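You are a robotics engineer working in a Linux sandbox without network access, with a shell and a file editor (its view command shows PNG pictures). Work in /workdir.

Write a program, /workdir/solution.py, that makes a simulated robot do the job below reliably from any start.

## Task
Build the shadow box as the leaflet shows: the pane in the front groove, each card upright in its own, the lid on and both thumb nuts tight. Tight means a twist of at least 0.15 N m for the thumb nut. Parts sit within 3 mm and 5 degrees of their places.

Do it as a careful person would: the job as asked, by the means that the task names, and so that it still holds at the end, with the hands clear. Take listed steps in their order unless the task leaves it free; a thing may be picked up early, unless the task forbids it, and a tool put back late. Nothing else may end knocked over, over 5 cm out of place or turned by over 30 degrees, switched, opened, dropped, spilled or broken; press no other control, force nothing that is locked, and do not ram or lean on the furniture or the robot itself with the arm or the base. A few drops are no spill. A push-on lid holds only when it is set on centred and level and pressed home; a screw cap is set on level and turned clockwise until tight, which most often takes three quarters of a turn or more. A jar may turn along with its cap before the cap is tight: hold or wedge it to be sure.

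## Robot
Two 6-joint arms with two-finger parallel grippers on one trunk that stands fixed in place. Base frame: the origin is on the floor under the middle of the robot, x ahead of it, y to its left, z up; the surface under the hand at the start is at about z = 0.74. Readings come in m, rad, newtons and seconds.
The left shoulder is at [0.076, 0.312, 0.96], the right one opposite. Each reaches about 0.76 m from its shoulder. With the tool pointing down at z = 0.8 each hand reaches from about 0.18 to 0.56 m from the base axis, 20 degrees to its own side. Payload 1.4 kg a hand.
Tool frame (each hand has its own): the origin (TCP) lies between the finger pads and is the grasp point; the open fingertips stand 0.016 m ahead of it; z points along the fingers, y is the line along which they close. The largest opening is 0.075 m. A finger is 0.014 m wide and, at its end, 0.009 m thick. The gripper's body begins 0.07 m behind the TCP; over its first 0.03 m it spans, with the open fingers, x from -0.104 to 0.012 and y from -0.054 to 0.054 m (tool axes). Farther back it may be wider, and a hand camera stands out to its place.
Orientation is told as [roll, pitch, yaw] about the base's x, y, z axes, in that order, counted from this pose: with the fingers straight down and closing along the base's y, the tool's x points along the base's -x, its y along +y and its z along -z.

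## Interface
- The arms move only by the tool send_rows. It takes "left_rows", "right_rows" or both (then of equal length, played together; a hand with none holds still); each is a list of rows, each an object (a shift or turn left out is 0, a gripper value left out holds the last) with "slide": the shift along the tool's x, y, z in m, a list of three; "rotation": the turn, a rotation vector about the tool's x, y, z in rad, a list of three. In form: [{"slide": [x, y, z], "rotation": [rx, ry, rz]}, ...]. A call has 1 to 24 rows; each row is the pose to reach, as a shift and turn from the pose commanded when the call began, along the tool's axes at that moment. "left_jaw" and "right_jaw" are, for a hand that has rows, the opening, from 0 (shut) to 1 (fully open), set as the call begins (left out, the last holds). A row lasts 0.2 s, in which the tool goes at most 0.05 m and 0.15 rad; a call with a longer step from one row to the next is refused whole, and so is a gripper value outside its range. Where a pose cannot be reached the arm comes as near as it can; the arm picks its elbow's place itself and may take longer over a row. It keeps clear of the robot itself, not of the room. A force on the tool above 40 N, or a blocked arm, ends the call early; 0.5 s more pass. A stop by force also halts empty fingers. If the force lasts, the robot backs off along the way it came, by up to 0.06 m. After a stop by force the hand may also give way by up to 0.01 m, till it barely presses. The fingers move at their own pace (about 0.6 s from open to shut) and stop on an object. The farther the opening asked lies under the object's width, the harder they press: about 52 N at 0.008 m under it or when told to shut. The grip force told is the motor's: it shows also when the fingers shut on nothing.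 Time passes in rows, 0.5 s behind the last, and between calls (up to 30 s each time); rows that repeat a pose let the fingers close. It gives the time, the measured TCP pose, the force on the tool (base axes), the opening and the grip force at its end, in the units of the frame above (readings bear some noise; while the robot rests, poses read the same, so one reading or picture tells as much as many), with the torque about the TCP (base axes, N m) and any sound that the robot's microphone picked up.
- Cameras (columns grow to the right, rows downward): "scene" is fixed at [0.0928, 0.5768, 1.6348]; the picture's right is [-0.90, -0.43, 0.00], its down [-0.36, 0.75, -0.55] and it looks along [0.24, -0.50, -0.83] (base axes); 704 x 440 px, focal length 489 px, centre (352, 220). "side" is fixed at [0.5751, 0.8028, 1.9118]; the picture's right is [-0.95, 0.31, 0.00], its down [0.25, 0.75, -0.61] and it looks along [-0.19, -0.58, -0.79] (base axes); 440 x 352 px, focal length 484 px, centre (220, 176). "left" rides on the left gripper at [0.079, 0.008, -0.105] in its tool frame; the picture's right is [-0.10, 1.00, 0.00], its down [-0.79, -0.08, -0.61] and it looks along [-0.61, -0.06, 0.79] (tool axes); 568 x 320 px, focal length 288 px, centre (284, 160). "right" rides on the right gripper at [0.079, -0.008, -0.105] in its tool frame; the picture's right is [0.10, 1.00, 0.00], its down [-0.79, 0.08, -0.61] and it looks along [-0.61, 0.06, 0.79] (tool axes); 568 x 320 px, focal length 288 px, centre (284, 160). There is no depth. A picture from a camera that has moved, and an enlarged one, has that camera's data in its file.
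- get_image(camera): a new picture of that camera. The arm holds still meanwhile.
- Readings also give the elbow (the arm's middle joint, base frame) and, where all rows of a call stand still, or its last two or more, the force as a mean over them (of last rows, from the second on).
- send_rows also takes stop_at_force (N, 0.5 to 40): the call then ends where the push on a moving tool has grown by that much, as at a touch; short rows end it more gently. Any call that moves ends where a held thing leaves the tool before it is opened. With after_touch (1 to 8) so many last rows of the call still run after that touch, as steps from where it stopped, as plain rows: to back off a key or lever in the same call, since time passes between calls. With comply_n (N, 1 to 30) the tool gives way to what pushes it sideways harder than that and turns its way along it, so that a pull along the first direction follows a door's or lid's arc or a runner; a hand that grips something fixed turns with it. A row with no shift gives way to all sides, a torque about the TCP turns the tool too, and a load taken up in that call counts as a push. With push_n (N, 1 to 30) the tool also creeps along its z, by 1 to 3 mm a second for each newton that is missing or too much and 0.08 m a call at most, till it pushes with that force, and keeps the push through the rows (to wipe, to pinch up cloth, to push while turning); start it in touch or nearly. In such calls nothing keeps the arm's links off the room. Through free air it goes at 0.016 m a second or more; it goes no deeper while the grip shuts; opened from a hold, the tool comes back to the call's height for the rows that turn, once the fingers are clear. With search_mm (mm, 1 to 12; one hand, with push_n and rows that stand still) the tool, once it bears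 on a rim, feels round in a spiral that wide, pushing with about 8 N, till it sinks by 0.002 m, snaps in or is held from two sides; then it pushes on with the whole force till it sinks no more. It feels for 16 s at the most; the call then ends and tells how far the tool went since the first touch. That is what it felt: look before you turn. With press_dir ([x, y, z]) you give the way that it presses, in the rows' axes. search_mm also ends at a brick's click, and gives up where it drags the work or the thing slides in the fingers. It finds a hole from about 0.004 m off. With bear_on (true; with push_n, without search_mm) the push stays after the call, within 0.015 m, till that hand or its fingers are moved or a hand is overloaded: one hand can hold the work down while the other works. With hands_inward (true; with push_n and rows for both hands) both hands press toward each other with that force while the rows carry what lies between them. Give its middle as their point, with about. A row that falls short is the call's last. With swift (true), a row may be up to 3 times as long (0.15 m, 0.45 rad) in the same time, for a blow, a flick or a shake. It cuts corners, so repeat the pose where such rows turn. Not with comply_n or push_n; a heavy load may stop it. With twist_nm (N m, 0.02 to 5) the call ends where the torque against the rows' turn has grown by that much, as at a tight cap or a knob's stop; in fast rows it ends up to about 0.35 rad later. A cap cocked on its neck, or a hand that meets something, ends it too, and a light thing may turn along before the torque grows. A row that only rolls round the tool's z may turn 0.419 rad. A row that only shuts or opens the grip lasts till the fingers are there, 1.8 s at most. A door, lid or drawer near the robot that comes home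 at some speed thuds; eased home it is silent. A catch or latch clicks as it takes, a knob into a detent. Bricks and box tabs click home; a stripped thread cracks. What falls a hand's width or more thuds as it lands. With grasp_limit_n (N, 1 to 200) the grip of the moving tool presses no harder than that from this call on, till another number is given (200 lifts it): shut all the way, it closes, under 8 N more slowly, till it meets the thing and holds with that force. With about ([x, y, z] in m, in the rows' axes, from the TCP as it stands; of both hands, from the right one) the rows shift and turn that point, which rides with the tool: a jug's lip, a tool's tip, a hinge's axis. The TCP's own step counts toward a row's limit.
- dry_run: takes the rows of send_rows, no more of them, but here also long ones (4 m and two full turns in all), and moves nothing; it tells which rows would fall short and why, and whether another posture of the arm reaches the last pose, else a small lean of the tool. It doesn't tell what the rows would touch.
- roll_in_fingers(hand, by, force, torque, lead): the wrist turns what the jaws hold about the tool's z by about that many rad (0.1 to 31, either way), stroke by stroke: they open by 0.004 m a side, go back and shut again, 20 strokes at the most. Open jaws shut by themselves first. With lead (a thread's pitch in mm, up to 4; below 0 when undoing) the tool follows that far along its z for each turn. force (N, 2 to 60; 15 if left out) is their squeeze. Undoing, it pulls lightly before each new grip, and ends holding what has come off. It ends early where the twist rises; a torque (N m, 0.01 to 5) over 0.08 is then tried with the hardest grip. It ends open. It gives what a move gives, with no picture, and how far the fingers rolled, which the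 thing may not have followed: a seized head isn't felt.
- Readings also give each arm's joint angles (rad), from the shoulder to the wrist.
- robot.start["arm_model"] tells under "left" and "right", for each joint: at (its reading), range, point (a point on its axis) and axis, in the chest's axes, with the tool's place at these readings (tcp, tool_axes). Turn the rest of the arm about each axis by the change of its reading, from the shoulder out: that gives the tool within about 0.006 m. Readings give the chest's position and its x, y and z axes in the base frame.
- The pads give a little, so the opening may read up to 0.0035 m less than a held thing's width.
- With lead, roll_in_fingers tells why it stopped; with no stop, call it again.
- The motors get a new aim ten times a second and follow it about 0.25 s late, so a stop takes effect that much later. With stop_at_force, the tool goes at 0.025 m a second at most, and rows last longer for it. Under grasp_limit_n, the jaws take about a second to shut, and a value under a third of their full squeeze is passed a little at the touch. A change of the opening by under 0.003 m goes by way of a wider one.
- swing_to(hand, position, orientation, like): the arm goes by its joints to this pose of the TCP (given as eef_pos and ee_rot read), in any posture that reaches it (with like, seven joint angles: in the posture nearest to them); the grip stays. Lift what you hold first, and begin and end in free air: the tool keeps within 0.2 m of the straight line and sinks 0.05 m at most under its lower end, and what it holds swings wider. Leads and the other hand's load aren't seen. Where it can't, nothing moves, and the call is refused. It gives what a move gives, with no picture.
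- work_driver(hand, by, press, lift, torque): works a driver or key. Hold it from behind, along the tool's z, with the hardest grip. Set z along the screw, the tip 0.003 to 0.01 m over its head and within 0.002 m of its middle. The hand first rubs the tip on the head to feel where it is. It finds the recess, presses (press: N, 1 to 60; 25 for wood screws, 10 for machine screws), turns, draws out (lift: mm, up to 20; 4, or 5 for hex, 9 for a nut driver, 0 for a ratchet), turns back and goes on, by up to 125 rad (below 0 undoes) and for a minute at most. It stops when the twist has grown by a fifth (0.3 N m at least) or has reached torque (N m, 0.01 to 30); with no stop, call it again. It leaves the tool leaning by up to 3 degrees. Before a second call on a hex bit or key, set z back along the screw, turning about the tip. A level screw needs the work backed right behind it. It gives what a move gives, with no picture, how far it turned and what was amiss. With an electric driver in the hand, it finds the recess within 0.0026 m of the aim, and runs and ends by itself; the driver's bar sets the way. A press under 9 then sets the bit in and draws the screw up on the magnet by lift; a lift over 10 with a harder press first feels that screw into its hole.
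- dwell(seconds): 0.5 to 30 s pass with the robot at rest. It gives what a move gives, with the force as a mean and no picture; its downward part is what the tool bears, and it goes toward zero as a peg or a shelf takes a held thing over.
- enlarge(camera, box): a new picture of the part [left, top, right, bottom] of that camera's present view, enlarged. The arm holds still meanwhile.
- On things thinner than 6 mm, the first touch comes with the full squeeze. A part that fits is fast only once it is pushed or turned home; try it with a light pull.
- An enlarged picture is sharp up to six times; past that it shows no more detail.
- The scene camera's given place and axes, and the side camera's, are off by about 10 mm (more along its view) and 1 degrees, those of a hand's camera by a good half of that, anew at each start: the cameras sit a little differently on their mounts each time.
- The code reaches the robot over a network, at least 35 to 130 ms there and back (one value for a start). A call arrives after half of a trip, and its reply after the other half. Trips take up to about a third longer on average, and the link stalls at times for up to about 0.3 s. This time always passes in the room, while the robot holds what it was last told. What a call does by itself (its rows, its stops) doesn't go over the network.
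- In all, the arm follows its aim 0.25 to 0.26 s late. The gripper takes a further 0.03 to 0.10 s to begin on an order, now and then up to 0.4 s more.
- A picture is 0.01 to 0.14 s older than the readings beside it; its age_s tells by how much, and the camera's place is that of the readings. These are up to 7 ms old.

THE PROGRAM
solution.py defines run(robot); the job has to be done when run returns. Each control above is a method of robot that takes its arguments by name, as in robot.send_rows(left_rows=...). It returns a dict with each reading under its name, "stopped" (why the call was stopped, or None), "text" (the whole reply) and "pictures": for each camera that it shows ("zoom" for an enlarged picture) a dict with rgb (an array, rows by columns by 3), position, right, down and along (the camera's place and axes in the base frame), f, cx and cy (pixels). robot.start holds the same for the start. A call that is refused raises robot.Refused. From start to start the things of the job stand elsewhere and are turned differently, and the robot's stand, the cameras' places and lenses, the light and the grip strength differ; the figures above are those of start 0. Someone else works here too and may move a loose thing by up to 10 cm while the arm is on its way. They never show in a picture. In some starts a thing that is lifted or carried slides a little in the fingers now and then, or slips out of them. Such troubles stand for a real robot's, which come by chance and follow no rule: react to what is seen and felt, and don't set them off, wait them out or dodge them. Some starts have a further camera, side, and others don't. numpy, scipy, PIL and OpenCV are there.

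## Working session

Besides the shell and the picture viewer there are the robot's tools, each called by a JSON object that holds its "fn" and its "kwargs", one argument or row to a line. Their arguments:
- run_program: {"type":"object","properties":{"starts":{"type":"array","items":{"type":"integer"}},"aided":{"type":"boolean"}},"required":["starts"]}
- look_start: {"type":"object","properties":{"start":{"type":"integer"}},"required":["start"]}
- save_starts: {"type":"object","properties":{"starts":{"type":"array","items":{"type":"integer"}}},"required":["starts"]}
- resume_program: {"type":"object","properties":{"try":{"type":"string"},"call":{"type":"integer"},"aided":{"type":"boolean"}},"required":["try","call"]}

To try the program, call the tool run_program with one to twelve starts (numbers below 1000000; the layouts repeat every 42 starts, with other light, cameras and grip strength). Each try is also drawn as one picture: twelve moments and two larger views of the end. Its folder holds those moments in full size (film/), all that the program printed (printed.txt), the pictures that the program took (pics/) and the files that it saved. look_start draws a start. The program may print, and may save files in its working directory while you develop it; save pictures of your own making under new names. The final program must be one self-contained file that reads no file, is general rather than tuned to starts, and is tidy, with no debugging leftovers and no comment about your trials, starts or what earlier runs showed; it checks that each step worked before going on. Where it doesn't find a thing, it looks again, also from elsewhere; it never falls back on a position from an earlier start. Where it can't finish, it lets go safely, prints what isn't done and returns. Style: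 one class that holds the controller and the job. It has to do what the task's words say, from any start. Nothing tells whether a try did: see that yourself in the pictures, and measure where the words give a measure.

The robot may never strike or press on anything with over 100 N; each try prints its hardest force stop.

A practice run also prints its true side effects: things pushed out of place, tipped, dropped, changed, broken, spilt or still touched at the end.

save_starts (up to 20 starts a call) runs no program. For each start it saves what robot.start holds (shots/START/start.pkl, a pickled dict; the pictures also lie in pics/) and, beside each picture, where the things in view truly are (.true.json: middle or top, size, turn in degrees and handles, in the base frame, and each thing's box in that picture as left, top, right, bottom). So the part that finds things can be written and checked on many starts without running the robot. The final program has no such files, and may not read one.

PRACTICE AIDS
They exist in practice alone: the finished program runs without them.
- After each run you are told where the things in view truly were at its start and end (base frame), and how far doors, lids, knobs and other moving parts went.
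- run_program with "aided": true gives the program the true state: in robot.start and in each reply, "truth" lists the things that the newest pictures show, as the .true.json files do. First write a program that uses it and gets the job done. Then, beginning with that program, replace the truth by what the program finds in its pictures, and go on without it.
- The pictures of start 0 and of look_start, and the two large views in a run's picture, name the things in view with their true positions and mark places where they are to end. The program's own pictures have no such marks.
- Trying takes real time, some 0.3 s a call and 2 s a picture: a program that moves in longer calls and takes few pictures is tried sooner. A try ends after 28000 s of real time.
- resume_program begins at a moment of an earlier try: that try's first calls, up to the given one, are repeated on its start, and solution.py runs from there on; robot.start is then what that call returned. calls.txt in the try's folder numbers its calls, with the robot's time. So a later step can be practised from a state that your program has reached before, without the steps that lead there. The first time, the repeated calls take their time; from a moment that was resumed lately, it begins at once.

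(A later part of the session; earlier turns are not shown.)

```bash
cd /workdir && cat src/a_head.py src/b_arm.py src/c_shapes.py src/d_parts.py src/d_zgrips.py
```

```text
"""Builds the shadow box: eight sheets from back to front, the lid, two thumb nuts.

Things are found by fitting the edges of their known shapes to the pictures of the hand cameras.
The arms are first calibrated on the box. While one hand then sets a part in, the other one watches.
"""
import itertools
from contextlib import suppress
from types import SimpleNamespace

import cv2
import numpy as np
from scipy.optimize import least_squares
from scipy.sparse.csgraph import dijkstra
from scipy.spatial import ConvexHull
from scipy.spatial.transform import Rotation

MM = 0.001
DEG = np.pi / 180
TABLE = 0.74


# ---------------------------------------------------------------- poses (4 x 4 matrices)

def shift(x=0.0, y=0.0, z=0.0):
    offset = np.stack(np.broadcast_arrays(x, y, z), -1)
    pose = np.tile(np.eye(4), offset.shape[:-1] + (1, 1))
    pose[..., :3, 3] = offset
    return pose


def turn(x=0.0, y=0.0, z=0.0):
    vector = np.stack(np.broadcast_arrays(x, y, z), -1)
    pose = np.tile(np.eye(4), vector.shape[:-1] + (1, 1))
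    pose[..., :3, :3] = Rotation.from_rotvec(vector.reshape(-1, 3)).as_matrix().reshape(vector.shape + (3,))
    return pose


def inverse(pose):
    back = pose.copy()
    back[..., :3, :3] = np.swapaxes(pose[..., :3, :3], -1, -2)
    back[..., :3, 3:] = -back[..., :3, :3] @ pose[..., :3, 3:]
    return back


def apply(pose, points):
    moved = np.asarray(points) @ np.swapaxes(pose[..., :3, :3], -1, -2)
    return moved + (pose[..., None, :3, 3] if pose.ndim > 2 else pose[:3, 3])


def step_pose(step):
    return shift(*step[:3]) @ turn(*step[3:])


def step_between(a, b):
    """Shift and rotation vector that lead from pose a to pose b, in a's axes."""
    rel = inverse(a) @ b
    return np.r_[rel[:3, 3], Rotation.from_matrix(rel[:3, :3]).as_rotvec()]


def along(a, b, shares):
    """Poses on the straight way from a to b."""
    step = np.multiply.outer(step_between(a, b), shares)
    return a @ shift(*step[:3]) @ turn(*step[3:])


def gap(a, b):
    step = step_between(a, b)
    return np.linalg.norm(step[:3]), np.linalg.norm(step[3:])


def close(a, b):
    distance, angle = gap(a, b)
    return distance < 0.022 and angle < 0.2


def standing(x, y, yaw, z=TABLE):
    return shift(x, y, z) @ turn(z=yaw)


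def yaw_of(pose):
    return np.arctan2(pose[..., 1, 0], pose[..., 0, 0])


def level(pose):
    return standing(pose[0, 3], pose[1, 3], yaw_of(pose))


def wrap(angle, period=2 * np.pi):
    return (angle + period / 2) % period - period / 2


def grid(*axes):
    return np.stack(np.meshgrid(*axes, indexing='ij'), -1).reshape(-1, len(axes))


SAME = np.eye(4)
DOWN = turn(y=np.pi)
FACINGS = turn(z=np.array([0, np.pi]))


# ---------------------------------------------------------------- the arms

SIDE = {'left': -1, 'right': 1}
OTHER = {'left': 'right', 'right': 'left'}
JOINT_LOW = np.array([-2.583, -1.536, 0.035, -1.536, 0.035, -2.059])
JOINT_HIGH = np.array([3.019, 2.059, 3.054, 1.536, 3.107, 2.059])
UPPER_ARM, FOREARM, WRIST_LINK = 0.264, np.hypot(0.06, 0.245), 0.074
FOREARM_BEND = np.arctan2(0.06, 0.245)
WRIST_TO_TCP = shift(0.044, 0, 0.1663)
CAMERA_POINT = np.array([0.083, 0, -0.127, 1])


def shoulder(hand):
    return shift(0.06, -0.3 * SIDE[hand], 0.96)


def within_range(motors):
    """Motor angles inside their ranges. An elbow that is nearly straight is bent such that the tool stays put."""
    too_straight = np.maximum(FOREARM_BEND + 0.12 - np.asarray(motors)[..., 2:3], 0)
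    return np.clip(motors + too_straight * [0, -0.49, 1, -0.51, 0, 0], JOINT_LOW + 0.004, JOINT_HIGH - 0.004)


def link_poses(hand, joints):
    """Poses of the forearm (at the elbow), the wrist link and the tool."""
    q, side = np.moveaxis(np.asarray(joints), -1, 0), SIDE[hand]
    elbow = shoulder(hand) @ turn(z=side * q[0]) @ shift(0.02) @ turn(y=q[1]) @ shift(z=UPPER_ARM) @ turn(y=q[2])
    wrist = elbow @ shift(-0.06, 0, 0.245) @ turn(y=q[3])
    tool = wrist @ shift(z=WRIST_LINK) @ turn(x=side * (q[4] - np.pi / 2)) @ turn(z=side * q[5]) @ WRIST_TO_TCP
    return elbow, wrist, tool


def joints_for(hand, tool):
    """Joint angles for tool poses, and how far (0.1 m counts 1) the arm is from full stretch or its own shoulder."""
    side, rows = SIDE[hand], np.moveaxis(tool[..., :3, :], -2, 0)
    x, y, z = (row @ inverse(WRIST_TO_TCP)[:, 3] - at for row, at in zip(rows, shoulder(hand)[:3, 3]))
    bearing = np.arctan2(y, x)
    cos, sin = np.cos(bearing)[..., None], np.sin(bearing)[..., None]
    outward, across = cos * rows[0] + sin * rows[1], cos * rows[1] - sin * rows[0]
    pitch = np.arctan2(outward[..., 2], rows[2][..., 2]) % (2 * np.pi)
    swing = np.arcsin(np.clip(-across[..., 2], -1, 1))
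    roll = np.arctan2(across[..., 0], across[..., 1])
    out, up = np.hypot(x, y) - 0.02 - WRIST_LINK * np.sin(pitch), z - WRIST_LINK * np.cos(pitch)
    span = np.hypot(out, up)
    bend = np.arccos(np.clip((span ** 2 - UPPER_ARM ** 2 - FOREARM ** 2) / (2 * UPPER_ARM * FOREARM), -1, 1))
    lift = np.arctan2(out, up) - np.arctan2(FOREARM * np.sin(bend), UPPER_ARM + FOREARM * np.cos(bend))
    bend = bend + FOREARM_BEND
    joints = np.stack([side * bearing, lift, bend, pitch - lift - bend, np.pi / 2 + side * swing, side * roll], -1)
    camera = np.linalg.norm((tool @ CAMERA_POINT)[..., :3] - shoulder(hand)[:3, 3] - [0, 0, 0.012], axis=-1) - 0.094
    wrist = np.hypot(np.hypot(x, y), z / 2) - 0.136
    return joints, 10 * np.min([UPPER_ARM + FOREARM - span, camera, wrist], axis=0)


# ---------------------------------------------------------------- shapes (sizes in mm)

def block(xs, ys, zs):
    return grid(xs, ys, zs).astype(float)


def ring(radius, z, x=0.0, sides=24):
    angle = np.arange(sides) * 2 * np.pi / sides
    return np.c_[x + radius * np.cos(angle), radius * np.sin(angle), np.full(sides, z)]


def mirrored(solids):
    return solids + [np.asarray(solid) * [-1, 1, 1] for solid in solids]


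def facets(corners):
    """Planes and edges (two ends, two face normals) of a convex solid."""
    hull = ConvexHull(corners)
    planes, face = np.unique(hull.equations.round(6) + 0.0, axis=0, return_inverse=True)
    face = face.ravel()
    edges = [(*hull.points[np.delete(hull.simplices[i], k)], planes[face[i], :3], planes[face[j], :3])
             for i, others in enumerate(hull.neighbors) for k, j in enumerate(others)
             if face[i] < face[j]]
    return planes, edges


def hole_rim(x, z, radius):
    rim = ring(radius, z, x, 12)
    return [(a, b, np.array([0.0, 0.0, 1.0]), ([x, 0, z] - (a + b) / 2) / radius)
            for a, b in zip(rim, np.roll(rim, 1, 0))]


def spread_out(points, count):
    """The indices of so many of the points, each as far as can be from those before."""
    chosen, distance = [0], np.full(len(points), np.inf)
    while len(chosen) < min(count, len(points)):
        distance = np.minimum(distance, np.linalg.norm(points - points[chosen[-1]], axis=1))
        chosen.append(distance.argmax())
    return chosen


def sparse(points, count):
    return points[spread_out(points, count)]


def balls_in(low, high):
    """Centres and radii of balls that fill a block."""
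    radius = (high - low).min() / 2
    counts = 1 + np.ceil((high - low - 2.01 * radius) / max(1.4 * radius, 20 * MM)).astype(int)
    centres = grid(*[np.linspace(a + radius, b - radius, n) for a, b, n in zip(low, high, counts)])
    return np.c_[centres, np.full(len(centres), radius)]


def make_shape(solids, colour=None, rims=(), outside=(), spacing=4.0, glass=()):
    """Convex solids, points along those edges that stand free, and points in and around them."""
    parts = [facets(solid) for solid in solids]
    shape = SimpleNamespace(colour=colour, opaque=colour is not None, solids=[solid * MM for solid in solids],
                            planes=[planes * [1, 1, 1, MM] for planes, _ in parts],
                            outside=np.reshape(outside, (-1, 3)) * MM)
    shape.screens = shape.planes * shape.opaque + [facets(solid)[0] * [1, 1, 1, MM] for solid in glass]
    shape.low, shape.high = np.vstack(shape.solids).min(0), np.vstack(shape.solids).max(0)
    shape.bounds = [(s.min(0), s.max(0)) for s in shape.solids] if len(solids) < 6 else [(shape.low, shape.high)]
    shape.balls = np.vstack([balls_in(*bounds) for bounds in shape.bounds])
    cloud = np.random.default_rng(0).uniform(shape.low, shape.high, (3000, 3))
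    shape.inside = sparse(cloud[depth_in(shape, cloud) > 0], 48)
    rows = []
    for is_rim, edges in ((0, [e for _, edges in parts for e in edges]), (1, rims)):
        for a, b, first, second in edges:
            length = np.linalg.norm(b - a)
            count = max(1, round(length / spacing))
            rows += [np.r_[(a + (b - a) * (k + 0.5) / count) * MM, (b - a) / length, first, second, is_rim]
                     for k in range(count)]
    rows = np.array(rows)
    points, first, second = rows[:, :3], rows[:, 6:9], rows[:, 9:12]
    inward = -(first + second) / np.linalg.norm(first + second, axis=1)[:, None]
    touching = sum(depth_in(shape, points + 0.2 * MM * (normal + 0.5 * inward)) > 0 for normal in (first, second))
    rows = rows[(touching == 0) | (rows[:, 12] == 1)]
    shape.points, shape.along, shape.first, shape.second = np.split(rows[:, :12], 4, axis=1)
    shape.sharp = (shape.first * shape.second).sum(1) < 0.75
    return shape


def depth_in(shape, points):
    """How far inside the shape the points lie (below zero: outside)."""
    return np.max([-(points @ planes[:, :3].T + planes[:, 3]).max(-1) for planes in shape.planes], axis=0)


def hidden_by(shape, pose, eye, points):
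    """Whether the shape lies between the eye and each point."""
    local = inverse(pose)
    eye, lines = apply(local, eye), (points - eye) @ local[:3, :3].T
    hidden = np.zeros(len(points), bool)
    for planes in shape.screens:
        room = -(planes[:, :3] @ eye + planes[:, 3]) - 0.03 * MM
        rate = lines @ planes[:, :3].T
        with np.errstate(divide='ignore', invalid='ignore'):
            at = room / rate
        enter = np.where(rate < 0, at, 0).max(1)
        leave = np.where(rate >= 0, at, 1).min(1)
        hidden |= enter < np.minimum(leave, 1)
    return hidden


# ---------------------------------------------------------------- the parts and the hand

# A colour: hue and its leeway (degrees), least and most saturation, least and most brightness.
WOOD = (-54, 14, 0.21, 1.1, 0, 300)
PALE_WOOD = (-58, 17, 0.13, 0.65, 35, 300)
BRASS = (-77, 11, 0.45, 1.3, 12, 300)
BLACK = (0, 200, -1, 0.2, -20, 120)
WHITE = (0, 200, -1, 0.1, 120, 300)
MAT = (136, 16, 0.11, 0.25, 60, 300)

# From the back groove to the front one: colour (none: clear), and the height of the part below its window.
SHEETS = {
    'backing': ((-82, 11, 0.45, 1.4, 25, 300), 100),
    'sky': ((119, 15, 0.27, 1.0, -20, 150), 100),
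    'mountain': ((67, 22, 0.22, 1.0, 10, 300), 60),
    'hill': ((179, 15, 0.25, 1.2, 10, 300), 44),
    'village': ((-4, 18, 0.4, 2.5, 0, 300), 22),
    'fir': ((-154, 16, 0.14, 1.2, -20, 200), 18),
    'snow': ((0, 200, -1, 0.09, 100, 300), 16),
    'pane': (None, 100),
}
BOX_TOP, BOX_FLOOR, STUD_X, STUD_TOP = 119.0, 18.0, 80.0, 136.0
LID_THICK, LID_TOP, NUT_HIGH, SHEET_HIGH, HOLDER_BASE = 8.0, 26.0, 14.0, 100.0, 6.0
GROOVES = 42.0 - 12.0 * np.arange(8)
SLOTS = np.array([-72.0, -24.0, 24.0, 72.0])
IN_SLOTS = shift(0, SLOTS * MM, HOLDER_BASE * MM)
SHEET_RESTS = shift(z=np.array([0, 21, 21]) * MM) @ turn(x=np.array([0, 32, -32]) * DEG)
HOLDERS = {'village holder': ('village', 'snow', 'mountain', 'backing'), 'pane holder': ('pane', 'fir', 'hill', 'sky')}
NUTS = ('first nut', 'second nut')
STEPS = (*SHEETS, 'lid', *NUTS)
TURNS = {'lid': 180, **dict.fromkeys(NUTS, 1)}


def box_shape():
    half = [np.vstack([block((71, 89), (-56, 56), (BOX_FLOOR, BOX_TOP - 5)), block((73.5, 89), (-56, 56), (BOX_TOP,))])]
    for near, far in zip(np.r_[GROOVES + 2, -56], np.r_[50.3, GROOVES - 2]):
        half.append(np.vstack([block((64.7, 71), (near, far), (BOX_FLOOR, BOX_TOP - 5)),
                               block((64.7, 73.5), (near + 2.55, far - 2.55), (BOX_TOP,))]))
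    return make_shape(mirrored(half) + [block((-89, 89), (-56, 56), (2, BOX_FLOOR)),
                                        block((-73.5, 73.5), (50.3, 56), (BOX_FLOOR, BOX_TOP)),
                                        block((-64.7, 64.7), (-56, -50.2), (BOX_FLOOR, 24.4))], WOOD)


def studs_shape():
    stud = np.vstack([ring(3, BOX_TOP, STUD_X, 12), ring(3, STUD_TOP - 1, STUD_X, 12), ring(2, STUD_TOP, STUD_X, 12)])
    return make_shape(mirrored([stud]), BRASS, spacing=3.0)


def lid_shape():
    bars = mirrored([block((66, 89), (-56, 56), (0, LID_THICK))])
    bars += [block((-66, 66), (48.2 * side, 56 * side), (0, LID_THICK)) for side in (-1, 1)]
    around = np.vstack([grid((-100, 100), (-30, 0, 30), (0,)), grid((-60, -20, 20, 60), (-68, 68), (0,)),
                        grid((-50, -35, 35, 50), (-30, -10, 10, 30), (3,))])
    return make_shape(bars + [block((-8, 8), (-47.5, 47.5), (5.5, LID_TOP))], WOOD,
                      hole_rim(STUD_X, LID_THICK, 4) + hole_rim(-STUD_X, LID_THICK, 4), around,
                      glass=[block((-66, 66), (-48.2, 48.2), (2, 5))])


def holder_shape():
    rails = [block((-45, 45), (y + 2 * side, y + 8 * side), (HOLDER_BASE, 28)) for y in SLOTS for side in (-1, 1)]
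    return make_shape([block((-45, 45), (-90, 90), (0, HOLDER_BASE))] + rails, PALE_WOOD)


def nut_shape():
    solids = [np.vstack([ring(12.7, 5), ring(12.7, NUT_HIGH)]), np.vstack([ring(8, 0, sides=12), ring(8, 5, sides=12)])]
    return make_shape(solids, BRASS, hole_rim(0, NUT_HIGH, 3.2), ring(26, 7, sides=40), spacing=2.0)


def sheet_shape(colour, foot):
    thick = (-1.5, 1.5)
    if foot == SHEET_HIGH:
        return make_shape([block((-70, 70), thick, (0, SHEET_HIGH))], colour, spacing=3.0)
    bars = mirrored([block((60, 70), thick, (0, SHEET_HIGH))])
    return make_shape(bars + [block((-60, 60), thick, z) for z in ((0, foot), (90, SHEET_HIGH))], colour, spacing=3.0)


def leaflet_shape():
    """The foot of the leaflet, which stands out against the mat."""
    mat = np.vstack([grid(np.linspace(-195, 195, 14), (-8, -16), (0,)), grid((-222, 222), (0, 8, 16), (0,))])
    return make_shape([np.vstack([block((-210, 210), (0, 3), (0,)), block((-210, 210), (25.5, 28.5), (70,))])],
                      WHITE, outside=mat, spacing=10.0)


def finger_shape(side):
    cuts = [block(x, (0, side * thick), (z,)) for z, x, thick in (
        (15, (-5.9, 6.2), 2.6), (-14.1, (-27.1, 8.3), 6.2), (-30, (-36.6, 9), 12), (-50, (-50.6, 9.9), 19.4),
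        (-57, (-69, 10.3), 21.5), (-70, (-100, 11), 21.5))]
    return make_shape([np.vstack(pair) for pair in zip(cuts, cuts[1:])], BLACK, spacing=2.0)


SHAPES = {name: sheet_shape(*look) for name, look in SHEETS.items()}
SHAPES.update(box=box_shape(), studs=studs_shape(), lid=lid_shape(), holder=holder_shape(), nut=nut_shape(),
              leaflet=leaflet_shape())
SEATED = {name: sheet_shape(colour, SHEET_HIGH) for name, (colour, _) in SHEETS.items()}
FINGERS = {side: finger_shape(side) for side in (-1, 1)}
# Blocks round the rest of the arm, each with the link that carries it (forearm, wrist, tool).
ARM = [(link, make_shape([block(*sides)], BLACK, spacing=100.0)) for link, sides in (
    (0, ((-90, 20), (-42, 42), (-52, 250))), (1, ((-100, 45), (-42, 42), (-45, 110))),
    (2, ((-104, 12), (-58, 58), (-100, -67))), (2, ((-82, -6), (-38, 38), (-166, -100))),
    (2, ((0, 105), (-22, 22), (-136, -92))))]
TRUNK = make_shape([block((-200, 147), (-430, 430), (790, 865))], BLACK, spacing=1000.0)
# What a finger touches is a stack of blocks: where each begins along the tool, its width and its thickness.
FINGER_STEPS = ((16, 7, 9.5), (3.5, 31, 11), (-14, 55, 20), (-34, 80, 26), (-48.5, 97, 28))


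def fingers(opening):
    return [(shape, shift(y=side * opening / 2)) for side, shape in FINGERS.items()]


def finger_balls(opening, spacing=0.07):
    """Balls of no size on the steps of both fingers."""
    def span(low, high):
        return np.linspace(low * MM, high * MM, 2 + int((high - low) * MM / spacing))

    points = np.vstack([grid(span(-wide, 7), span(0, thick), (z * MM,), (0,)) for z, wide, thick in FINGER_STEPS])
    return np.vstack([(points + [0, opening / 2, 0, 0]) * [1, side, 1, 1] for side in FINGERS])


def arm_parts(hand, joints, opening):
    links = link_poses(hand, joints)
    return [(shape, links[link]) for link, shape in ARM] + [(shape, links[2] @ at) for shape, at in fingers(opening)]


# ---------------------------------------------------------------- grips and seats

WIDEST, FINGERTIP = 75 * MM, 16 * MM


def pinches(walls, top, depth, spots, tilts):
    """Tool poses that pinch the top of walls which run along their x, each with how awkward it is."""
    wall, spot, flip, tilt = grid(range(len(walls)), np.array(spots) * MM, (0, np.pi), np.array(tilts) * DEG).T
    tips = walls[wall.astype(int)] @ shift(spot, 0, (top - depth) * MM) @ turn(z=flip) @ DOWN @ turn(y=tilt)
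    return tips @ shift(z=-FINGERTIP), 20 * spot ** 2 + 0.09 * (tilt / abs(tilt).max()) ** 2


def clear_of(shape, grips, opening):
    """Those of the grips whose open fingers do not meet the shape."""
    free = depth_in(shape, apply(grips[0], finger_balls(opening * MM, 5 * MM)[:, :3])).max(1) < -3 * MM
    return grips[0][free], grips[1][free]


def make_kind(grips, widths, opening, seats=None, moves=None):
    """How a kind of thing is gripped, what the jaws then read, its seats in the box and its moves there."""
    return SimpleNamespace(grips=grips[0], awkward=grips[1], widths=np.array(widths) * MM, opening=opening * MM,
                           seats=seats, moves=moves)


SHEET_DEPTH, SHEET_DROP, SHEET_HOVER = 14.0, 17.0, 122.0
THREAD_START, PITCH, NUT_JAWS = 6.0, 1 * MM, 40 * MM
TILTS, NUT_TILTS = (-42, -30, -20, -10, 0, 12), (0, 10, 17, 23, -13)
BOX_BOUNDS = SHAPES['box'].low, SHAPES['box'].high + [0, 0, (STUD_TOP - BOX_TOP) * MM]
BOX_WALLS = np.array([shift(y=53 * MM), *(FACINGS @ shift(77 * MM) @ turn(z=np.pi / 2))])
ROLLS = turn(z=np.arange(0, 360, 20) * DEG)
ON_NUT = shift(z=6.5 * MM + FINGERTIP) @ DOWN
ON_STUDS = shift(np.array([[-STUD_X], [STUD_X]]) * MM, 0, (BOX_TOP + LID_THICK) * MM)
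SHEET_GRIPS = pinches(SAME[None], SHEET_HIGH, SHEET_DEPTH, (-50, -25, 0, 25, 50), TILTS)
HOLDER_GRIPS = pinches(IN_SLOTS[:3], SHEET_HIGH, 20, (-30, 0, 30), TILTS)
BOX_GRIPS = clear_of(SHAPES['box'], pinches(BOX_WALLS, BOX_TOP, 25, (-35, 0, 35), TILTS), 50)
LID_GRIPS = pinches(turn(z=np.pi / 2)[None], LID_TOP, 16, (0,), TILTS)
NUT_GRIPS = pinches(ROLLS[:len(ROLLS) // 2], NUT_HIGH, 10.5, (0,), NUT_TILTS)
SHEET_MOVES = shift(z=np.array([SHEET_DROP, SHEET_HOVER]) * MM)
NUT_AIMS = shift(*ring(2, 0, sides=6).T * MM)
NUT_MOVES = np.array([turn(z=-0.6), turn(z=0.6), shift(z=0.03)])
KINDS = {
    **{name: make_kind(SHEET_GRIPS, (0.9, 4.5), 28, shift(0, groove * MM, BOX_FLOOR * MM) @ FACINGS, SHEET_MOVES)
       for name, groove in zip(SHEETS, GROOVES)},
    **dict.fromkeys(NUTS, make_kind(NUT_GRIPS, (21, 28), 44, (ON_STUDS @ ROLLS).reshape(-1, 4, 4), NUT_MOVES)),
    **dict.fromkeys(HOLDERS, make_kind(HOLDER_GRIPS, (0.9, 4.5), 28)),
    'box': make_kind(BOX_GRIPS, (3, 27), 50),
    'lid': make_kind(LID_GRIPS, (12, 18), 44, shift(z=BOX_TOP * MM) @ FACINGS, shift(z=np.array([0, 0.035]))),
}
```

```bash
cd /workdir && cat src/e_vision.py src/f_space.py
```

```text
# ---------------------------------------------------------------- pictures

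def chroma(rgb):
    logs = np.log(np.asarray(rgb, np.float32) + 12)
    return logs[..., 0] - logs[..., 1], logs[..., 2] - logs[..., 1]


def white_balance(picture):
    """Channel gains that make the robot's dark parts grey."""
    rgb = cv2.blur(np.asarray(picture['rgb'], np.float32), (5, 5)).reshape(-1, 3)
    dark = rgb[(rgb.mean(1) > 25) & (rgb.mean(1) < 75) & (np.hypot(*chroma(rgb)) < 0.25)]
    return np.float32(np.median(dark[:, 1:2] / dark, axis=0)) if len(dark) > 100 else np.ones(3, np.float32)


def likeness(colour, rgb):
    """From 0 to 1: how well pixels suit a colour. An overexposed pixel may be further off in hue."""
    hue, leeway, palest, deepest, darkest, brightest = colour
    red, blue = chroma(rgb)
    off = abs(wrap(np.degrees(np.arctan2(blue, red)) - hue, 360))
    depth, level, glare = np.hypot(red, blue), rgb.mean(-1), np.clip(rgb.max(-1) - 220, 0, 25)
    room = [(leeway + glare - off) / 6, (depth - palest * (1 - glare / 80)) / 0.05, (deepest - depth) / 0.05,
            (level - darkest) / 20, (brightest - level) / 20]
    return np.clip(np.min(room, axis=0) + 0.5, 0, 1)


def tinted(inner, outer):
    """From 0 to 1: how much the inner pixels look like the outer ones under the pale blue veil of a clear sheet."""
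    veil = inner - 0.72 * outer
    level, blue = veil.mean(-1), veil[..., 1:].mean(-1) - veil[..., 0]
    room = [(level - 12) / 12, (95 - level) / 20, (blue - 2.5) / 4, (26 - blue) / 8]
    return np.clip(np.min(room, axis=0) + 0.5, 0, 1)


def camera_pose(picture):
    pose = shift(*picture['position'])
    pose[:3, :3] = Rotation.from_matrix(np.array([picture['right'], picture['down'], picture['along']]).T).as_matrix()
    return pose


def make_lens(picture, pose):
    return SimpleNamespace(pose=pose, f=picture['f'], centre=np.array([picture['cx'], picture['cy']]) - 0.5,
                           size=np.array(picture['rgb'].shape[1::-1]))


def make_view(picture, pose, gains):
    """A picture with its lens, its camera's pose, and the things that may block its sight."""
    image = cv2.GaussianBlur(np.asarray(picture['rgb'], np.float32) * gains, (0, 0), 0.7)
    return SimpleNamespace(**vars(make_lens(picture, pose)), image=image, blockers=[], layers={})


def project(view, points):
    local = apply(inverse(view.pose), points)
    return local[..., :2] / np.maximum(local[..., 2:], 0.005) * view.f + view.centre


def in_frame(view, pixels, border=2):
    return ((pixels > border) & (pixels < view.size - 1 - border)).all(-1)


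def sample(image, pixels):
    pixels = np.float32(pixels)
    return cv2.remap(image, pixels[..., 0], pixels[..., 1], cv2.INTER_LINEAR, borderMode=cv2.BORDER_REPLICATE)


def covered(view, things):
    """One where the opaque ones of these (shape, pose) lie in the picture, zero elsewhere."""
    mask = np.zeros(view.image.shape[:2], np.float32)
    for shape, pose in things:
        for solid in shape.solids if shape.opaque else ():
            if (apply(inverse(view.pose) @ pose, solid)[:, 2] > 0.005).all():
                cv2.fillConvexPoly(mask, cv2.convexHull(np.int32(project(view, apply(pose, solid)).round())), 1)
    return mask


def colour_score(views, parts, poses, probes=48):
    """From 0 to 1 for each pose: how well the parts' colours fill their outlines and stay within them."""
    parts = [part for part in parts if part[0].opaque]
    within, around = np.zeros((2, len(poses), 2))
    for view in views:
        sight = 1 - covered(view, view.blockers)
        blur = 3 * MM * view.f / np.linalg.norm(poses[:, :3, 3].mean(0) - view.pose[:3, 3])
        cameras = np.float32((inverse(view.pose) @ poses)[:, :3])
        for shape, offset in parts:
            if shape.colour not in view.layers:
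                view.layers[shape.colour] = cv2.GaussianBlur(likeness(shape.colour, view.image), (0, 0), blur)
            layers = np.pad(np.dstack([view.layers[shape.colour] * sight, sight]), ((1, 1), (1, 1), (0, 0)))
            points = apply(offset, np.vstack([shape.inside[:probes], shape.outside[::48 // probes]]))
            for batch in (slice(first, first + 20000) for first in range(0, len(poses), 20000)):
                local = cameras[batch] @ np.float32(np.c_[points, np.ones(len(points))].T)
                pixels = local[:, :2] * (view.f / np.maximum(local[:, 2:], 0.005))
                found = sample(layers, pixels.swapaxes(1, 2) + np.float32(view.centre + 1))
                within[batch] += found[:, :probes].sum(1)
                around[batch] += found[:, probes:].sum(1)
    return within[:, 0] / (within[:, 1] + 0.4 * probes * len(parts) + 1e-9) * (1 - around[:, 0] / (around[:, 1] + 1))


def likely_poses(views, parts, poses, count):
    """The poses with the best colour scores; no two alike."""
    if len(poses) > 4000:
        poses = poses[np.argsort(-colour_score(views, parts, poses, 8))[:max(4000, len(poses) // 25)]]
    score, best = colour_score(views, parts, poses), []
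    while len(best) < count and score.max() > 0:
        best.append(poses[score.argmax()])
        near = np.linalg.norm(poses[:, :3, 3] - best[-1][:3, 3], axis=1) < 20 * MM
        score[near & (poses[:, :3, 0] @ best[-1][:3, 0] > 0.94)] = -1
    return best


def visible_edges(view, shape, pose, blockers, rough=False, limit=600):
    """The shape's edge points that the view shows (rough: on its silhouette), with their outward normals."""
    eye = view.pose[:3, 3]
    sight = apply(inverse(pose), eye) - shape.points
    faces = [(normals * sight).sum(1) > 0 for normals in (shape.first, shape.second)]
    outline = faces[0] != faces[1]
    index = np.flatnonzero(outline | (faces[0] & shape.sharp))
    index = index[in_frame(view, project(view, apply(pose, shape.points[index])))]
    points = shape.points[index]
    pixels = project(view, apply(pose, points))
    tangent = project(view, apply(pose, points + MM * shape.along[index])) - pixels
    normal = tangent[:, ::-1] * [1, -1] / np.maximum(np.linalg.norm(tangent, axis=1), 1e-9)[:, None]
    outward = project(view, apply(pose, points + MM * (shape.first + shape.second)[index])) - pixels
    normal *= np.where((outward * normal).sum(1) < 0, -1, 1)[:, None]
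    column, row = np.clip(pixels + 2.5 * normal, 0, view.size - 1).round().astype(int).T
    border = outline[index] & (covered(view, [(shape, pose)])[row, column] == 0)
    keep = np.flatnonzero(border | (not rough))
    for other, where in blockers:
        keep = keep[~hidden_by(other, where, eye, apply(pose, points[keep]))]
    if len(keep) > limit:
        keep = keep[np.linspace(0, len(keep) - 1, limit).astype(int)]
    return SimpleNamespace(points=points[keep], pixels=pixels[keep], normal=normal[keep], border=border[keep],
                           outline=outline[index][keep], length=np.linalg.norm(tangent[keep], axis=1))


def edge_candidates(view, shape, edges, reach):
    """For each edge point, offsets along its normal and how clear an edge of the shape lies there."""
    offsets = np.arange(-reach - 2.5, reach + 2.6, 0.5)
    line = edges.pixels[:, None] + offsets[None, :, None] * edges.normal[:, None]
    tangent = (edges.normal[:, ::-1] * [1, -1])[:, None]
    colours = sum(sample(view.image, line + k * tangent) for k in (-2, -1, 0, 1, 2)) / 5
    level = np.sqrt(colours[:, 1:-1].mean(-1) + 20) / 11
    slope = np.linalg.norm(colours[:, 2:] - colours[:, :-2], axis=-1) / level
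    before, peak, after = slope[:, 3:-5], slope[:, 4:-4], slope[:, 5:-3]
    offsets = offsets[5:-5] + 0.25 * np.clip((before - after) / np.minimum(before + after - 2 * peak, -1e-6), -1, 1)
    if shape.opaque:
        alike = likeness(shape.colour, colours)
        inner, outer = np.maximum(alike[:, :-10], alike[:, 2:-8]), alike[:, 10:]
        suits = np.where(edges.outline[:, None], inner, np.minimum(inner, outer))
        suits = np.where(edges.border[:, None], inner * (1 - 0.75 * np.minimum(outer, alike[:, 8:-2])), suits)
    else:
        suits = np.where(edges.outline[:, None], tinted(colours[:, :-10], colours[:, 10:]), 0.5)
    clear = np.clip((peak - 1.5) / 5, 0, 1) * (peak > before) * (peak >= after) * suits
    return offsets, clear * (1 + 0.25 * np.log1p(peak / 10))


def fit(views, parts, pose, sigma, reaches=(6, 4, 3, 2), prior=None):
    """Moves the pose of a rigid group of (shape, offset) till its edges lie on those in the views.

    sigma: how far it may stray from the prior, along and about its own axes. reaches: how far
    edges are sought in each round, in pixels. Gives the pose, the share of the visible edge
    points that are matched, their number, and how firmly the pose is held (as a matrix root).
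    """
    prior = pose if prior is None else prior
    stiffness = np.diag(1 / np.square(sigma))
    for reach in reaches:
        sets, placed = [], [(shape, pose @ offset) for shape, offset in parts]
        for view, (shape, offset) in itertools.product(views, parts):
            edges = visible_edges(view, shape, pose @ offset, view.blockers + placed, reach > 3)
            if len(edges.points) > 3:
                edges.points = apply(offset, edges.points)
                sets.append((view, edges, *edge_candidates(view, shape, edges, reach)))
        if not sets:
            return SimpleNamespace(pose=pose, share=0.0, count=0, firm=np.sqrt(stiffness))
        for width in (0.7 * reach, 0.45 * reach, 0.3 * reach):
            normal_matrix, pull, matched = stiffness.copy(), stiffness @ step_between(pose, prior), []
            for view, edges, offsets, clear in sets:
                local = apply(inverse(view.pose) @ pose, edges.points)
                moved = ((project(view, apply(pose, edges.points)) - edges.pixels) * edges.normal).sum(1)
                miss = offsets - moved[:, None]
                merit = clear / (1 + np.square(miss / width)) ** 2
                best = merit.argmax(1)[:, None]
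                weight, error = (np.take_along_axis(a, best, 1)[:, 0] for a in (merit, miss))
                slope = np.c_[edges.normal, -(edges.normal * local[:, :2]).sum(1) / local[:, 2]] * view.f / local[:, 2:]
                slope = slope @ view.pose[:3, :3].T @ pose[:3, :3]
                rows = np.c_[slope, np.cross(edges.points, slope)]
                weight = weight / (2.0 * width) ** 2
                normal_matrix += rows.T @ (rows * weight[:, None])
                pull += rows.T @ (error * weight)
                matched.append((np.minimum(clear, 1) * np.exp(-0.5 * np.square(miss / 0.8))).max(1))
            pose = pose @ step_pose(np.linalg.solve(normal_matrix, pull))
    matched = np.concatenate(matched)
    spread = np.linalg.inv(normal_matrix) + np.diag(np.square([0.15 * MM] * 3 + [0.08 * DEG] * 3))
    return SimpleNamespace(pose=pose, share=matched.mean(), count=matched.sum(),
                           firm=np.linalg.inv(np.linalg.cholesky(spread)))


def reconcile(near, far):
    """The poses of two things that best suit their fits in two views; the far camera may be anywhere."""
    fits = [*near, *far]

    def poses(x):
        first, second, third = (found.pose @ step_pose(step) for found, step in zip(fits, x.reshape(3, 6)))
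        return first, second, third, third @ inverse(first) @ second

    def misses(x):
        return np.concatenate([found.firm @ step_between(found.pose, pose) for found, pose in zip(fits, poses(x))])

    return poses(least_squares(misses, np.zeros(18), x_scale=MM).x)[:2]


def best_of(fits):
    return max(fits, key=lambda found: found.count * found.share)


def clearly_better(found, other):
    """The first of two fits, unless the other one matches clearly more edges."""
    return other if other.count > 1.12 * found.count + 10 else found


def trusted(found, opaque=True):
    return bool(found.share > (0.33 if opaque else 0.2) and found.count > 18)


# ---------------------------------------------------------------- free space

def slab(xs, ys, zs):
    return SAME, *np.array([xs, ys, zs]).T


def blocks_of(things):
    return [(pose, low, high) for shape, pose in things for low, high in shape.bounds]


def padded(blocks):
    return [(pose, low - 0.015, high + 0.015) for pose, low, high in blocks]


def moved_balls(pose, balls):
    centres = apply(pose, balls[:, :3])
    return np.concatenate([centres, np.broadcast_to(balls[:, 3:], centres.shape[:-1] + (1,))], -1)


def clearance(balls, blocks):
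    """For each set of balls, the least distance to the blocks (below zero: inside one); 0.1 m at most."""
    least, balls = np.full(balls.shape[:-2], 0.1), np.float32(balls)
    for pose, low, high in blocks:
        local = (balls[..., :3] - np.float32(apply(pose, (low + high) / 2))) @ np.float32(pose[:3, :3])
        x, y, z = np.moveaxis(abs(local) - np.float32(high - low) / 2, -1, 0)
        outside = np.sqrt(np.maximum(x, 0) ** 2 + np.maximum(y, 0) ** 2 + np.maximum(z, 0) ** 2)
        inside = np.minimum(np.maximum(np.maximum(x, y), z), 0)
        least = np.minimum(least, (outside + inside - balls[..., 3]).min(-1, initial=0.1))
    return least


def in_sight(eyes, marks, blocks):
    """For each eye, the share of the marks that the blocks do not hide from it."""
    lines = marks[:, None] + (eyes[:, None, None] - marks[:, None]) * np.linspace(0.03, 0.8, 20)[:, None]
    return (clearance(np.concatenate([lines, 0 * lines[..., :1]], -1), blocks) > 0).mean(1)


def arm_balls(hand, joints, opening, load=()):
    links = link_poses(hand, joints)
    sets = [(links[link], shape.balls) for link, shape in ARM] + [(links[2], finger_balls(opening))]
    sets += [(links[2] @ offset, shape.balls) for shape, offset in load]
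    return np.concatenate([moved_balls(*pair) for pair in sets], -2)


JOINT_LEVERS = np.array([0.45, 0.5, 0.4, 0.27, 0.2, 0.14])
PARKS = grid((-0.5, -0.25, 0, 0.25), (-0.45, -0.25), (0.9, 1.3, 1.6, 1.9), (1.0, 1.4), (np.pi / 2,), (0,))
DETOURS = grid((0,), (0, -0.12, -0.26, -0.5), (-0.2, 0, 0.25), (-0.25, 0, 0.2), (0,), (0,))


def joint_line(start, goal, step):
    return np.linspace(start, goal, 2 + int(joint_way(start, goal) / step))


def joint_way(a, b):
    return np.linalg.norm((a - b) * JOINT_LEVERS, axis=-1)


def find_route(start, goal, space, wanted):
    """Corners of a short way through joint space that keeps its distance; space gives that distance."""
    vias = np.vstack([end + DETOURS for end in (start, goal, (start + goal) / 2)])
    vias = vias[((vias > JOINT_LOW + 0.05) & (vias < JOINT_HIGH - 0.05)).all(1)]
    nodes = np.vstack([start, goal, vias[space(vias) > 0.4 * wanted]])
    cost = joint_way(nodes[:, None], nodes) + 0.03
    tried = set()
    while True:
        before, corners = dijkstra(cost, indices=0, return_predecessors=True)[1], [1]
        while corners[0]:
            corners.insert(0, before[corners[0]])
        fresh = [leg for leg in zip(corners, corners[1:]) if leg not in tried]
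        if not fresh:
            return nodes[corners]
        for leg in fresh:
            room = space(joint_line(*nodes[list(leg)], 0.012))
            cost[leg] += 0.03 * np.sum(np.maximum(1 - room / wanted, 0) ** 2 + 30 * (room < 0))
            tried.add(leg)
```

```bash
cd /workdir && cat src/g_motion.py
```

```text
# ---------------------------------------------------------------- the controller and the job

EASY, AMPLE = 0.12, 0.25
HOVER = 0.055
LIFT = shift(z=np.array([0, 0.032]))
UPRIGHT = np.array([30 * MM, 30 * MM, 3 * MM, 0.8 * DEG, 0.8 * DEG, 10 * DEG])
BETWEEN_HANDS = np.array([3 * MM] * 3 + [1 * DEG] * 3)
IN_FINGERS = np.array([6 * MM, 0.4 * MM, 6 * MM, 0.7 * DEG, 6 * DEG, 0.7 * DEG])
ON_SEAT = np.array([1.5 * MM, 1.5 * MM, 8 * MM, 1.5 * DEG, 3 * DEG, 1 * DEG])
IN_HOLDER = np.array([8 * MM, 1.5 * MM, 1.5 * MM, 2 * DEG, 1 * DEG, 1.5 * DEG])
ANY_WAY = np.array([20 * MM] * 3 + [5 * DEG] * 3)
# Where a hand looks over the table from: ahead, to its own side (m), its lean backward and its turn inward (degrees).
OVERVIEWS = ((0.2, 0.2, 7, 0), (0.36, 0.2, -3, 0), (0.28, 0.3, 0, 70), (0.3, 0.12, 0, -60), (0.2, 0.1, 3, 0))


class Stuck(Exception):
    """A step that cannot be done as things stand."""


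class Slipped(Stuck):
    """A thing has left the fingers."""

    def __init__(self, hand, name):
        super().__init__(f'the {name} slipped out of the {hand} hand')
        self.hand, self.name = hand, name


class ShadowBoxBuilder:
    def __init__(self, robot):
        self.robot = robot
        self.now = robot.start
        self.offsets = {hand: np.zeros(6) for hand in SIDE}
        self.aim = {hand: self.joints(hand) for hand in SIDE}
        self.sag = {hand: np.zeros(6) for hand in SIDE}
        self.gains = {name: white_balance(picture) for name, picture in robot.start['pictures'].items()}
        self.mount = {hand: inverse(self.tool(hand)) @ camera_pose(robot.start['pictures'][hand]) for hand in SIDE}
        self.awkward = {(hand, name): kind.awkward.copy() for hand in SIDE for name, kind in KINDS.items()}
        self.things, self.homes, self.taken, self.done, self.vantages = {}, {}, {}, [], []
        self.table_edge = self.watched = self.mismatch = None
        self.room = [slab((-1, 2), (-2, 2), (0, TABLE)), slab((-0.2, 0.16), (-0.43, 0.43), (0, 0.865)),
                     slab((-0.2, 0.0), (-0.06, 0.06), (0, 2))]
        self.unseen = [slab((0, 2), (-2, 2), (0, 0.89)), slab((0.61, 2), (-2, 2), (0, 1.03)),
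                       slab((-1, 2), (-2, -0.44), (0, 2))]

    # ------------------------------------------------------------ where things are

    def put(self, name, pose, on=None, shape=None):
        """Notes a thing's pose, and the thing or hand that it rides on."""
        shape = shape or (self.things[name].shape if name in self.things else SHAPES[name])
        self.things[name] = SimpleNamespace(shape=shape, on=on, offset=step_pose(step_between(self.pose(on), pose)))

    def pose(self, name):
        if name is None:
            return SAME
        if name in SIDE:
            return self.tool(name)
        return self.pose(self.things[name].on) @ self.things[name].offset

    def family(self, name):
        """A thing and all that rides on it."""
        riders = [rider for other, thing in self.things.items() if thing.on == name for rider in self.family(other)]
        return riders if name in SIDE else [name] + riders

    def free_hands(self):
        return [hand for hand in SIDE if not self.family(hand)]

    def parts(self, name):
        back = inverse(self.pose(name))
        return [(self.things[part].shape, back @ self.pose(part)) for part in self.family(name)]

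    def placed(self, without=()):
        return [(thing.shape, self.pose(name)) for name, thing in self.things.items() if name not in without]

    def fixtures(self):
        """Blocks round the table, the trunk, the wall and the leaflet."""
        blocks = self.room + self.unseen
        if 'leaflet' in self.things:
            board = self.pose('leaflet') @ turn(x=-20 * DEG)
            blocks.append((board, np.array([-0.26, -0.01, 0]), np.array([0.26, 0.2, 0.29])))
        return blocks

    def obstacles(self, without=()):
        """Blocks round the fixtures (the table comes first) and the things, but for those named."""
        return self.fixtures() + blocks_of(self.placed([*without, 'leaflet']))

    # ------------------------------------------------------------ moving

    def joints(self, hand):
        return np.delete(self.now[hand + '_joint angles'], 2) + self.offsets[hand]

    def tool(self, hand):
        return link_poses(hand, self.joints(hand))[2]

    def opening(self, hand):
        return max(self.now[hand + '_grip_width'], 0.0)

    def arm(self, hand):
        return arm_parts(hand, self.joints(hand), self.opening(hand))

    def reach(self, hand, tools):
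        """Joint angles for tool poses, and the room that the motors have left there."""
        joints, room = joints_for(hand, tools)
        motors = joints - self.offsets[hand]
        return joints, np.minimum(room + 0.05, np.minimum(motors - JOINT_LOW, JOINT_HIGH - motors).min(-1))

    def space(self, hand, opening=None, without=(), also=()):
        """A function that tells the clearance of this arm and its load at given joint angles."""
        blocks = self.obstacles([*without, *self.family(hand)]) + list(also)
        blocks += padded(blocks_of(self.arm(OTHER[hand])))
        opening, load = self.opening(hand) if opening is None else opening, self.parts(hand)
        return lambda joints: clearance(arm_balls(hand, joints, opening, load), blocks)

    def play(self, hand, path, opening=None, **options):
        """Commands the arm along motor angles, one row for each. False if it was stopped."""
        motors = within_range(path)
        if opening is not None:
            options[hand + '_jaw'] = float(np.clip(opening / WIDEST, 0, 1))
        for first in range(0, len(motors), 24):
            origin = link_poses(hand, self.aim[hand])[2]
            steps = [step_between(origin, pose) for pose in link_poses(hand, motors[first:first + 24])[2]]
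            options[hand + '_rows'] = [{'slide': s[:3].tolist(), 'rotation': s[3:].tolist()} for s in steps]
            try:
                self.now = self.robot.send_rows(**options)
            except self.robot.Refused:
                return False
            self.aim[hand] = motors[first:first + 24][-1]
            stopped = self.now['stopped'] or 'out of reach' in self.now['text']
            if stopped or 'push_n' in options:
                self.relax(hand)
            if self.family(hand) and ('left the tool' in self.now['text'] or self.opening(hand) < 0.7 * MM):
                name = self.family(hand)[0]
                self.put(name, self.pose(name))
                raise Slipped(hand, name)
            if stopped:
                return False
        lag = self.aim[hand] + self.offsets[hand] - self.joints(hand)
        self.sag[hand] += 0.35 * np.clip(lag - self.sag[hand], -0.04, 0.04)
        return True

    def relax(self, hand):
        """Makes the pose at which the arm has come to rest the commanded one; a stop does so by itself."""
        self.aim[hand] = self.joints(hand) - self.offsets[hand]
        if not self.now['stopped']:
            with suppress(self.robot.Refused):
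                self.robot.swing_to(hand=hand, position=self.now[hand + '_eef_pos'],
                                    orientation=self.now[hand + '_ee_rot'], like=self.now[hand + '_joint angles'])

    def paced(self, hand, path, step):
        """Motor angles that take the soft arm along a dense path in joint space, in rows no longer than the step."""
        path = path - self.offsets[hand] + self.sag[hand]
        path = within_range(path + np.linspace(1, 0, len(path))[:, None] ** 2 * (self.aim[hand] - path[0]))
        tools = link_poses(hand, path)[2]
        moves = inverse(tools[:-1]) @ tools[1:]
        lengths = np.maximum(np.linalg.norm(moves[:, :3, 3], axis=1) / step,
                             Rotation.from_matrix(moves[:, :3, :3]).magnitude() / min(0.125, 5 * step))
        way = np.r_[0, np.cumsum(lengths + 1e-9)]
        marks = np.linspace(0, way[-1], 1 + int(np.ceil(way[-1])))[1:]
        return np.array([np.interp(marks, way, column) for column in path.T]).T

    def slide(self, hand, goal, step=0.015, **options):
        """Moves the tool straight to the goal."""
        path = joints_for(hand, along(self.tool(hand), goal, np.linspace(0, 1, 30)))[0]
        return self.play(hand, self.paced(hand, path, step), **options)

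    def settle(self, hand, goal, within=1.5 * MM, **options):
        """Corrects the aim till the soft arm rests at the goal. False if it is stopped, or stays well off."""
        for _ in range(4):
            distance, angle = gap(self.tool(hand), goal)
            if distance < within and angle < 7 * within:
                break
            if not self.slide(hand, goal, **options):
                return False
        return gap(self.tool(hand), goal)[0] < 2.5 * within

    def route(self, hand, joints, opening=None, wanted=0.03):
        """A dense way through joint space to these angles, and whether it is free."""
        free = self.space(hand, max(opening or 0, self.opening(hand)))

        def space(angles):
            return np.minimum(free(angles), 0.3 * self.reach(hand, link_poses(hand, angles)[2])[1])

        corners = find_route(self.joints(hand), joints, space, wanted)
        path = np.vstack([joint_line(a, b, 0.004) for a, b in zip(corners, corners[1:])])
        room = space(path)
        return path, room.min() > min(room[0], room[-1], 0.012) - 0.003

    def travel(self, hand, goal, opening=None, step=0.035):
        """Takes the arm through free space to the tool pose. If it is stopped, it backs off and goes a wider way."""
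        joints, room = self.reach(hand, goal)
        for wanted in (0.03, 0.055, 0.08) if room > -0.05 else ():
            path = self.route(hand, joints, opening, wanted)[0]
            if self.play(hand, self.paced(hand, path, step), opening) or gap(self.tool(hand), goal)[0] < 0.02:
                return True
            back = path[joint_way(path, self.joints(hand)).argmin()::-1][:15]
            if len(back) < 4 or not self.play(hand, self.paced(hand, back, 0.015)):
                self.rise(hand, 0.03)
        return False

    def raised(self, hand, tool, height):
        """The tool pose lifted as far toward that height as the arm reaches, if need be on a slant."""
        inward = shoulder(hand)[:2, 3] - tool[:2, 3]
        slant, up = grid((0, 0.08, 0.16, -0.2, -0.4), np.linspace(0, height, 25)).T
        goals = shift(*np.outer(inward / np.linalg.norm(inward), slant * up), up) @ tool
        room = np.minimum.accumulate(self.reach(hand, goals)[1].reshape(-1, 25), axis=1).ravel()
        return goals[np.argmax(np.where(room >= min(0.08, room[0]), up - np.maximum(0.1 * slant, -0.02 * slant), -1))]

    def rise(self, hand, height, **options):
        return self.slide(hand, self.raised(hand, self.tool(hand), height), **options)

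    def feel_down(self, hand):
        """Bears down on a rim and feels round for a way in. True if what is held has sunk since it first touched."""
        self.play(hand, [self.aim[hand]] * 6, push_n=8, search_mm=5, press_dir=(-self.tool(hand)[2, :3]).tolist())
        return self.now.get(f'the {hand} tool went since the first touch', (0, 0, 0))[2] < -1.5 * MM

    def set_jaws(self, hand, opening, **options):
        self.play(hand, [self.aim[hand]] * 3, opening, **options)

    def keep_out(self, hand, postures):
        """Blocks round the arm and its load at these joint angles."""
        parts = [part for joints in postures for part in arm_parts(hand, joints, 0.04)]
        parts += [(shape, tool @ at) for tool in link_poses(hand, postures)[2] for shape, at in self.parts(hand)]
        return padded([(pose, shape.low, shape.high) for shape, pose in parts])

    def park(self, hand, keep_out=()):
        """Draws the arm back to its own side, as clear of these blocks as can be."""
        postures = PARKS + self.offsets[hand]
        free = np.minimum(self.space(hand, WIDEST, also=keep_out)(postures), 0.05)
        room = np.minimum(self.reach(hand, link_poses(hand, postures)[2])[1], 0.1)
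        best = np.argmax(free + 0.3 * room - 0.02 * joint_way(postures, self.joints(hand)))
        self.travel(hand, link_poses(hand, postures[best])[2], None if self.family(hand) else WIDEST)

    def make_way(self, hand, tools):
        """Parks the other arm if it is near the way that this one has to take through these tool poses."""
        other, stops = OTHER[hand], np.vstack([self.joints(hand), joints_for(hand, np.array(tools))[0]])
        keep_out = self.keep_out(hand, np.vstack([joint_line(a, b, 0.07)[1:] for a, b in zip(stops, stops[1:])]))
        if clearance(arm_balls(other, self.joints(other), WIDEST), keep_out) < 0.025:
            self.park(other, keep_out)
```

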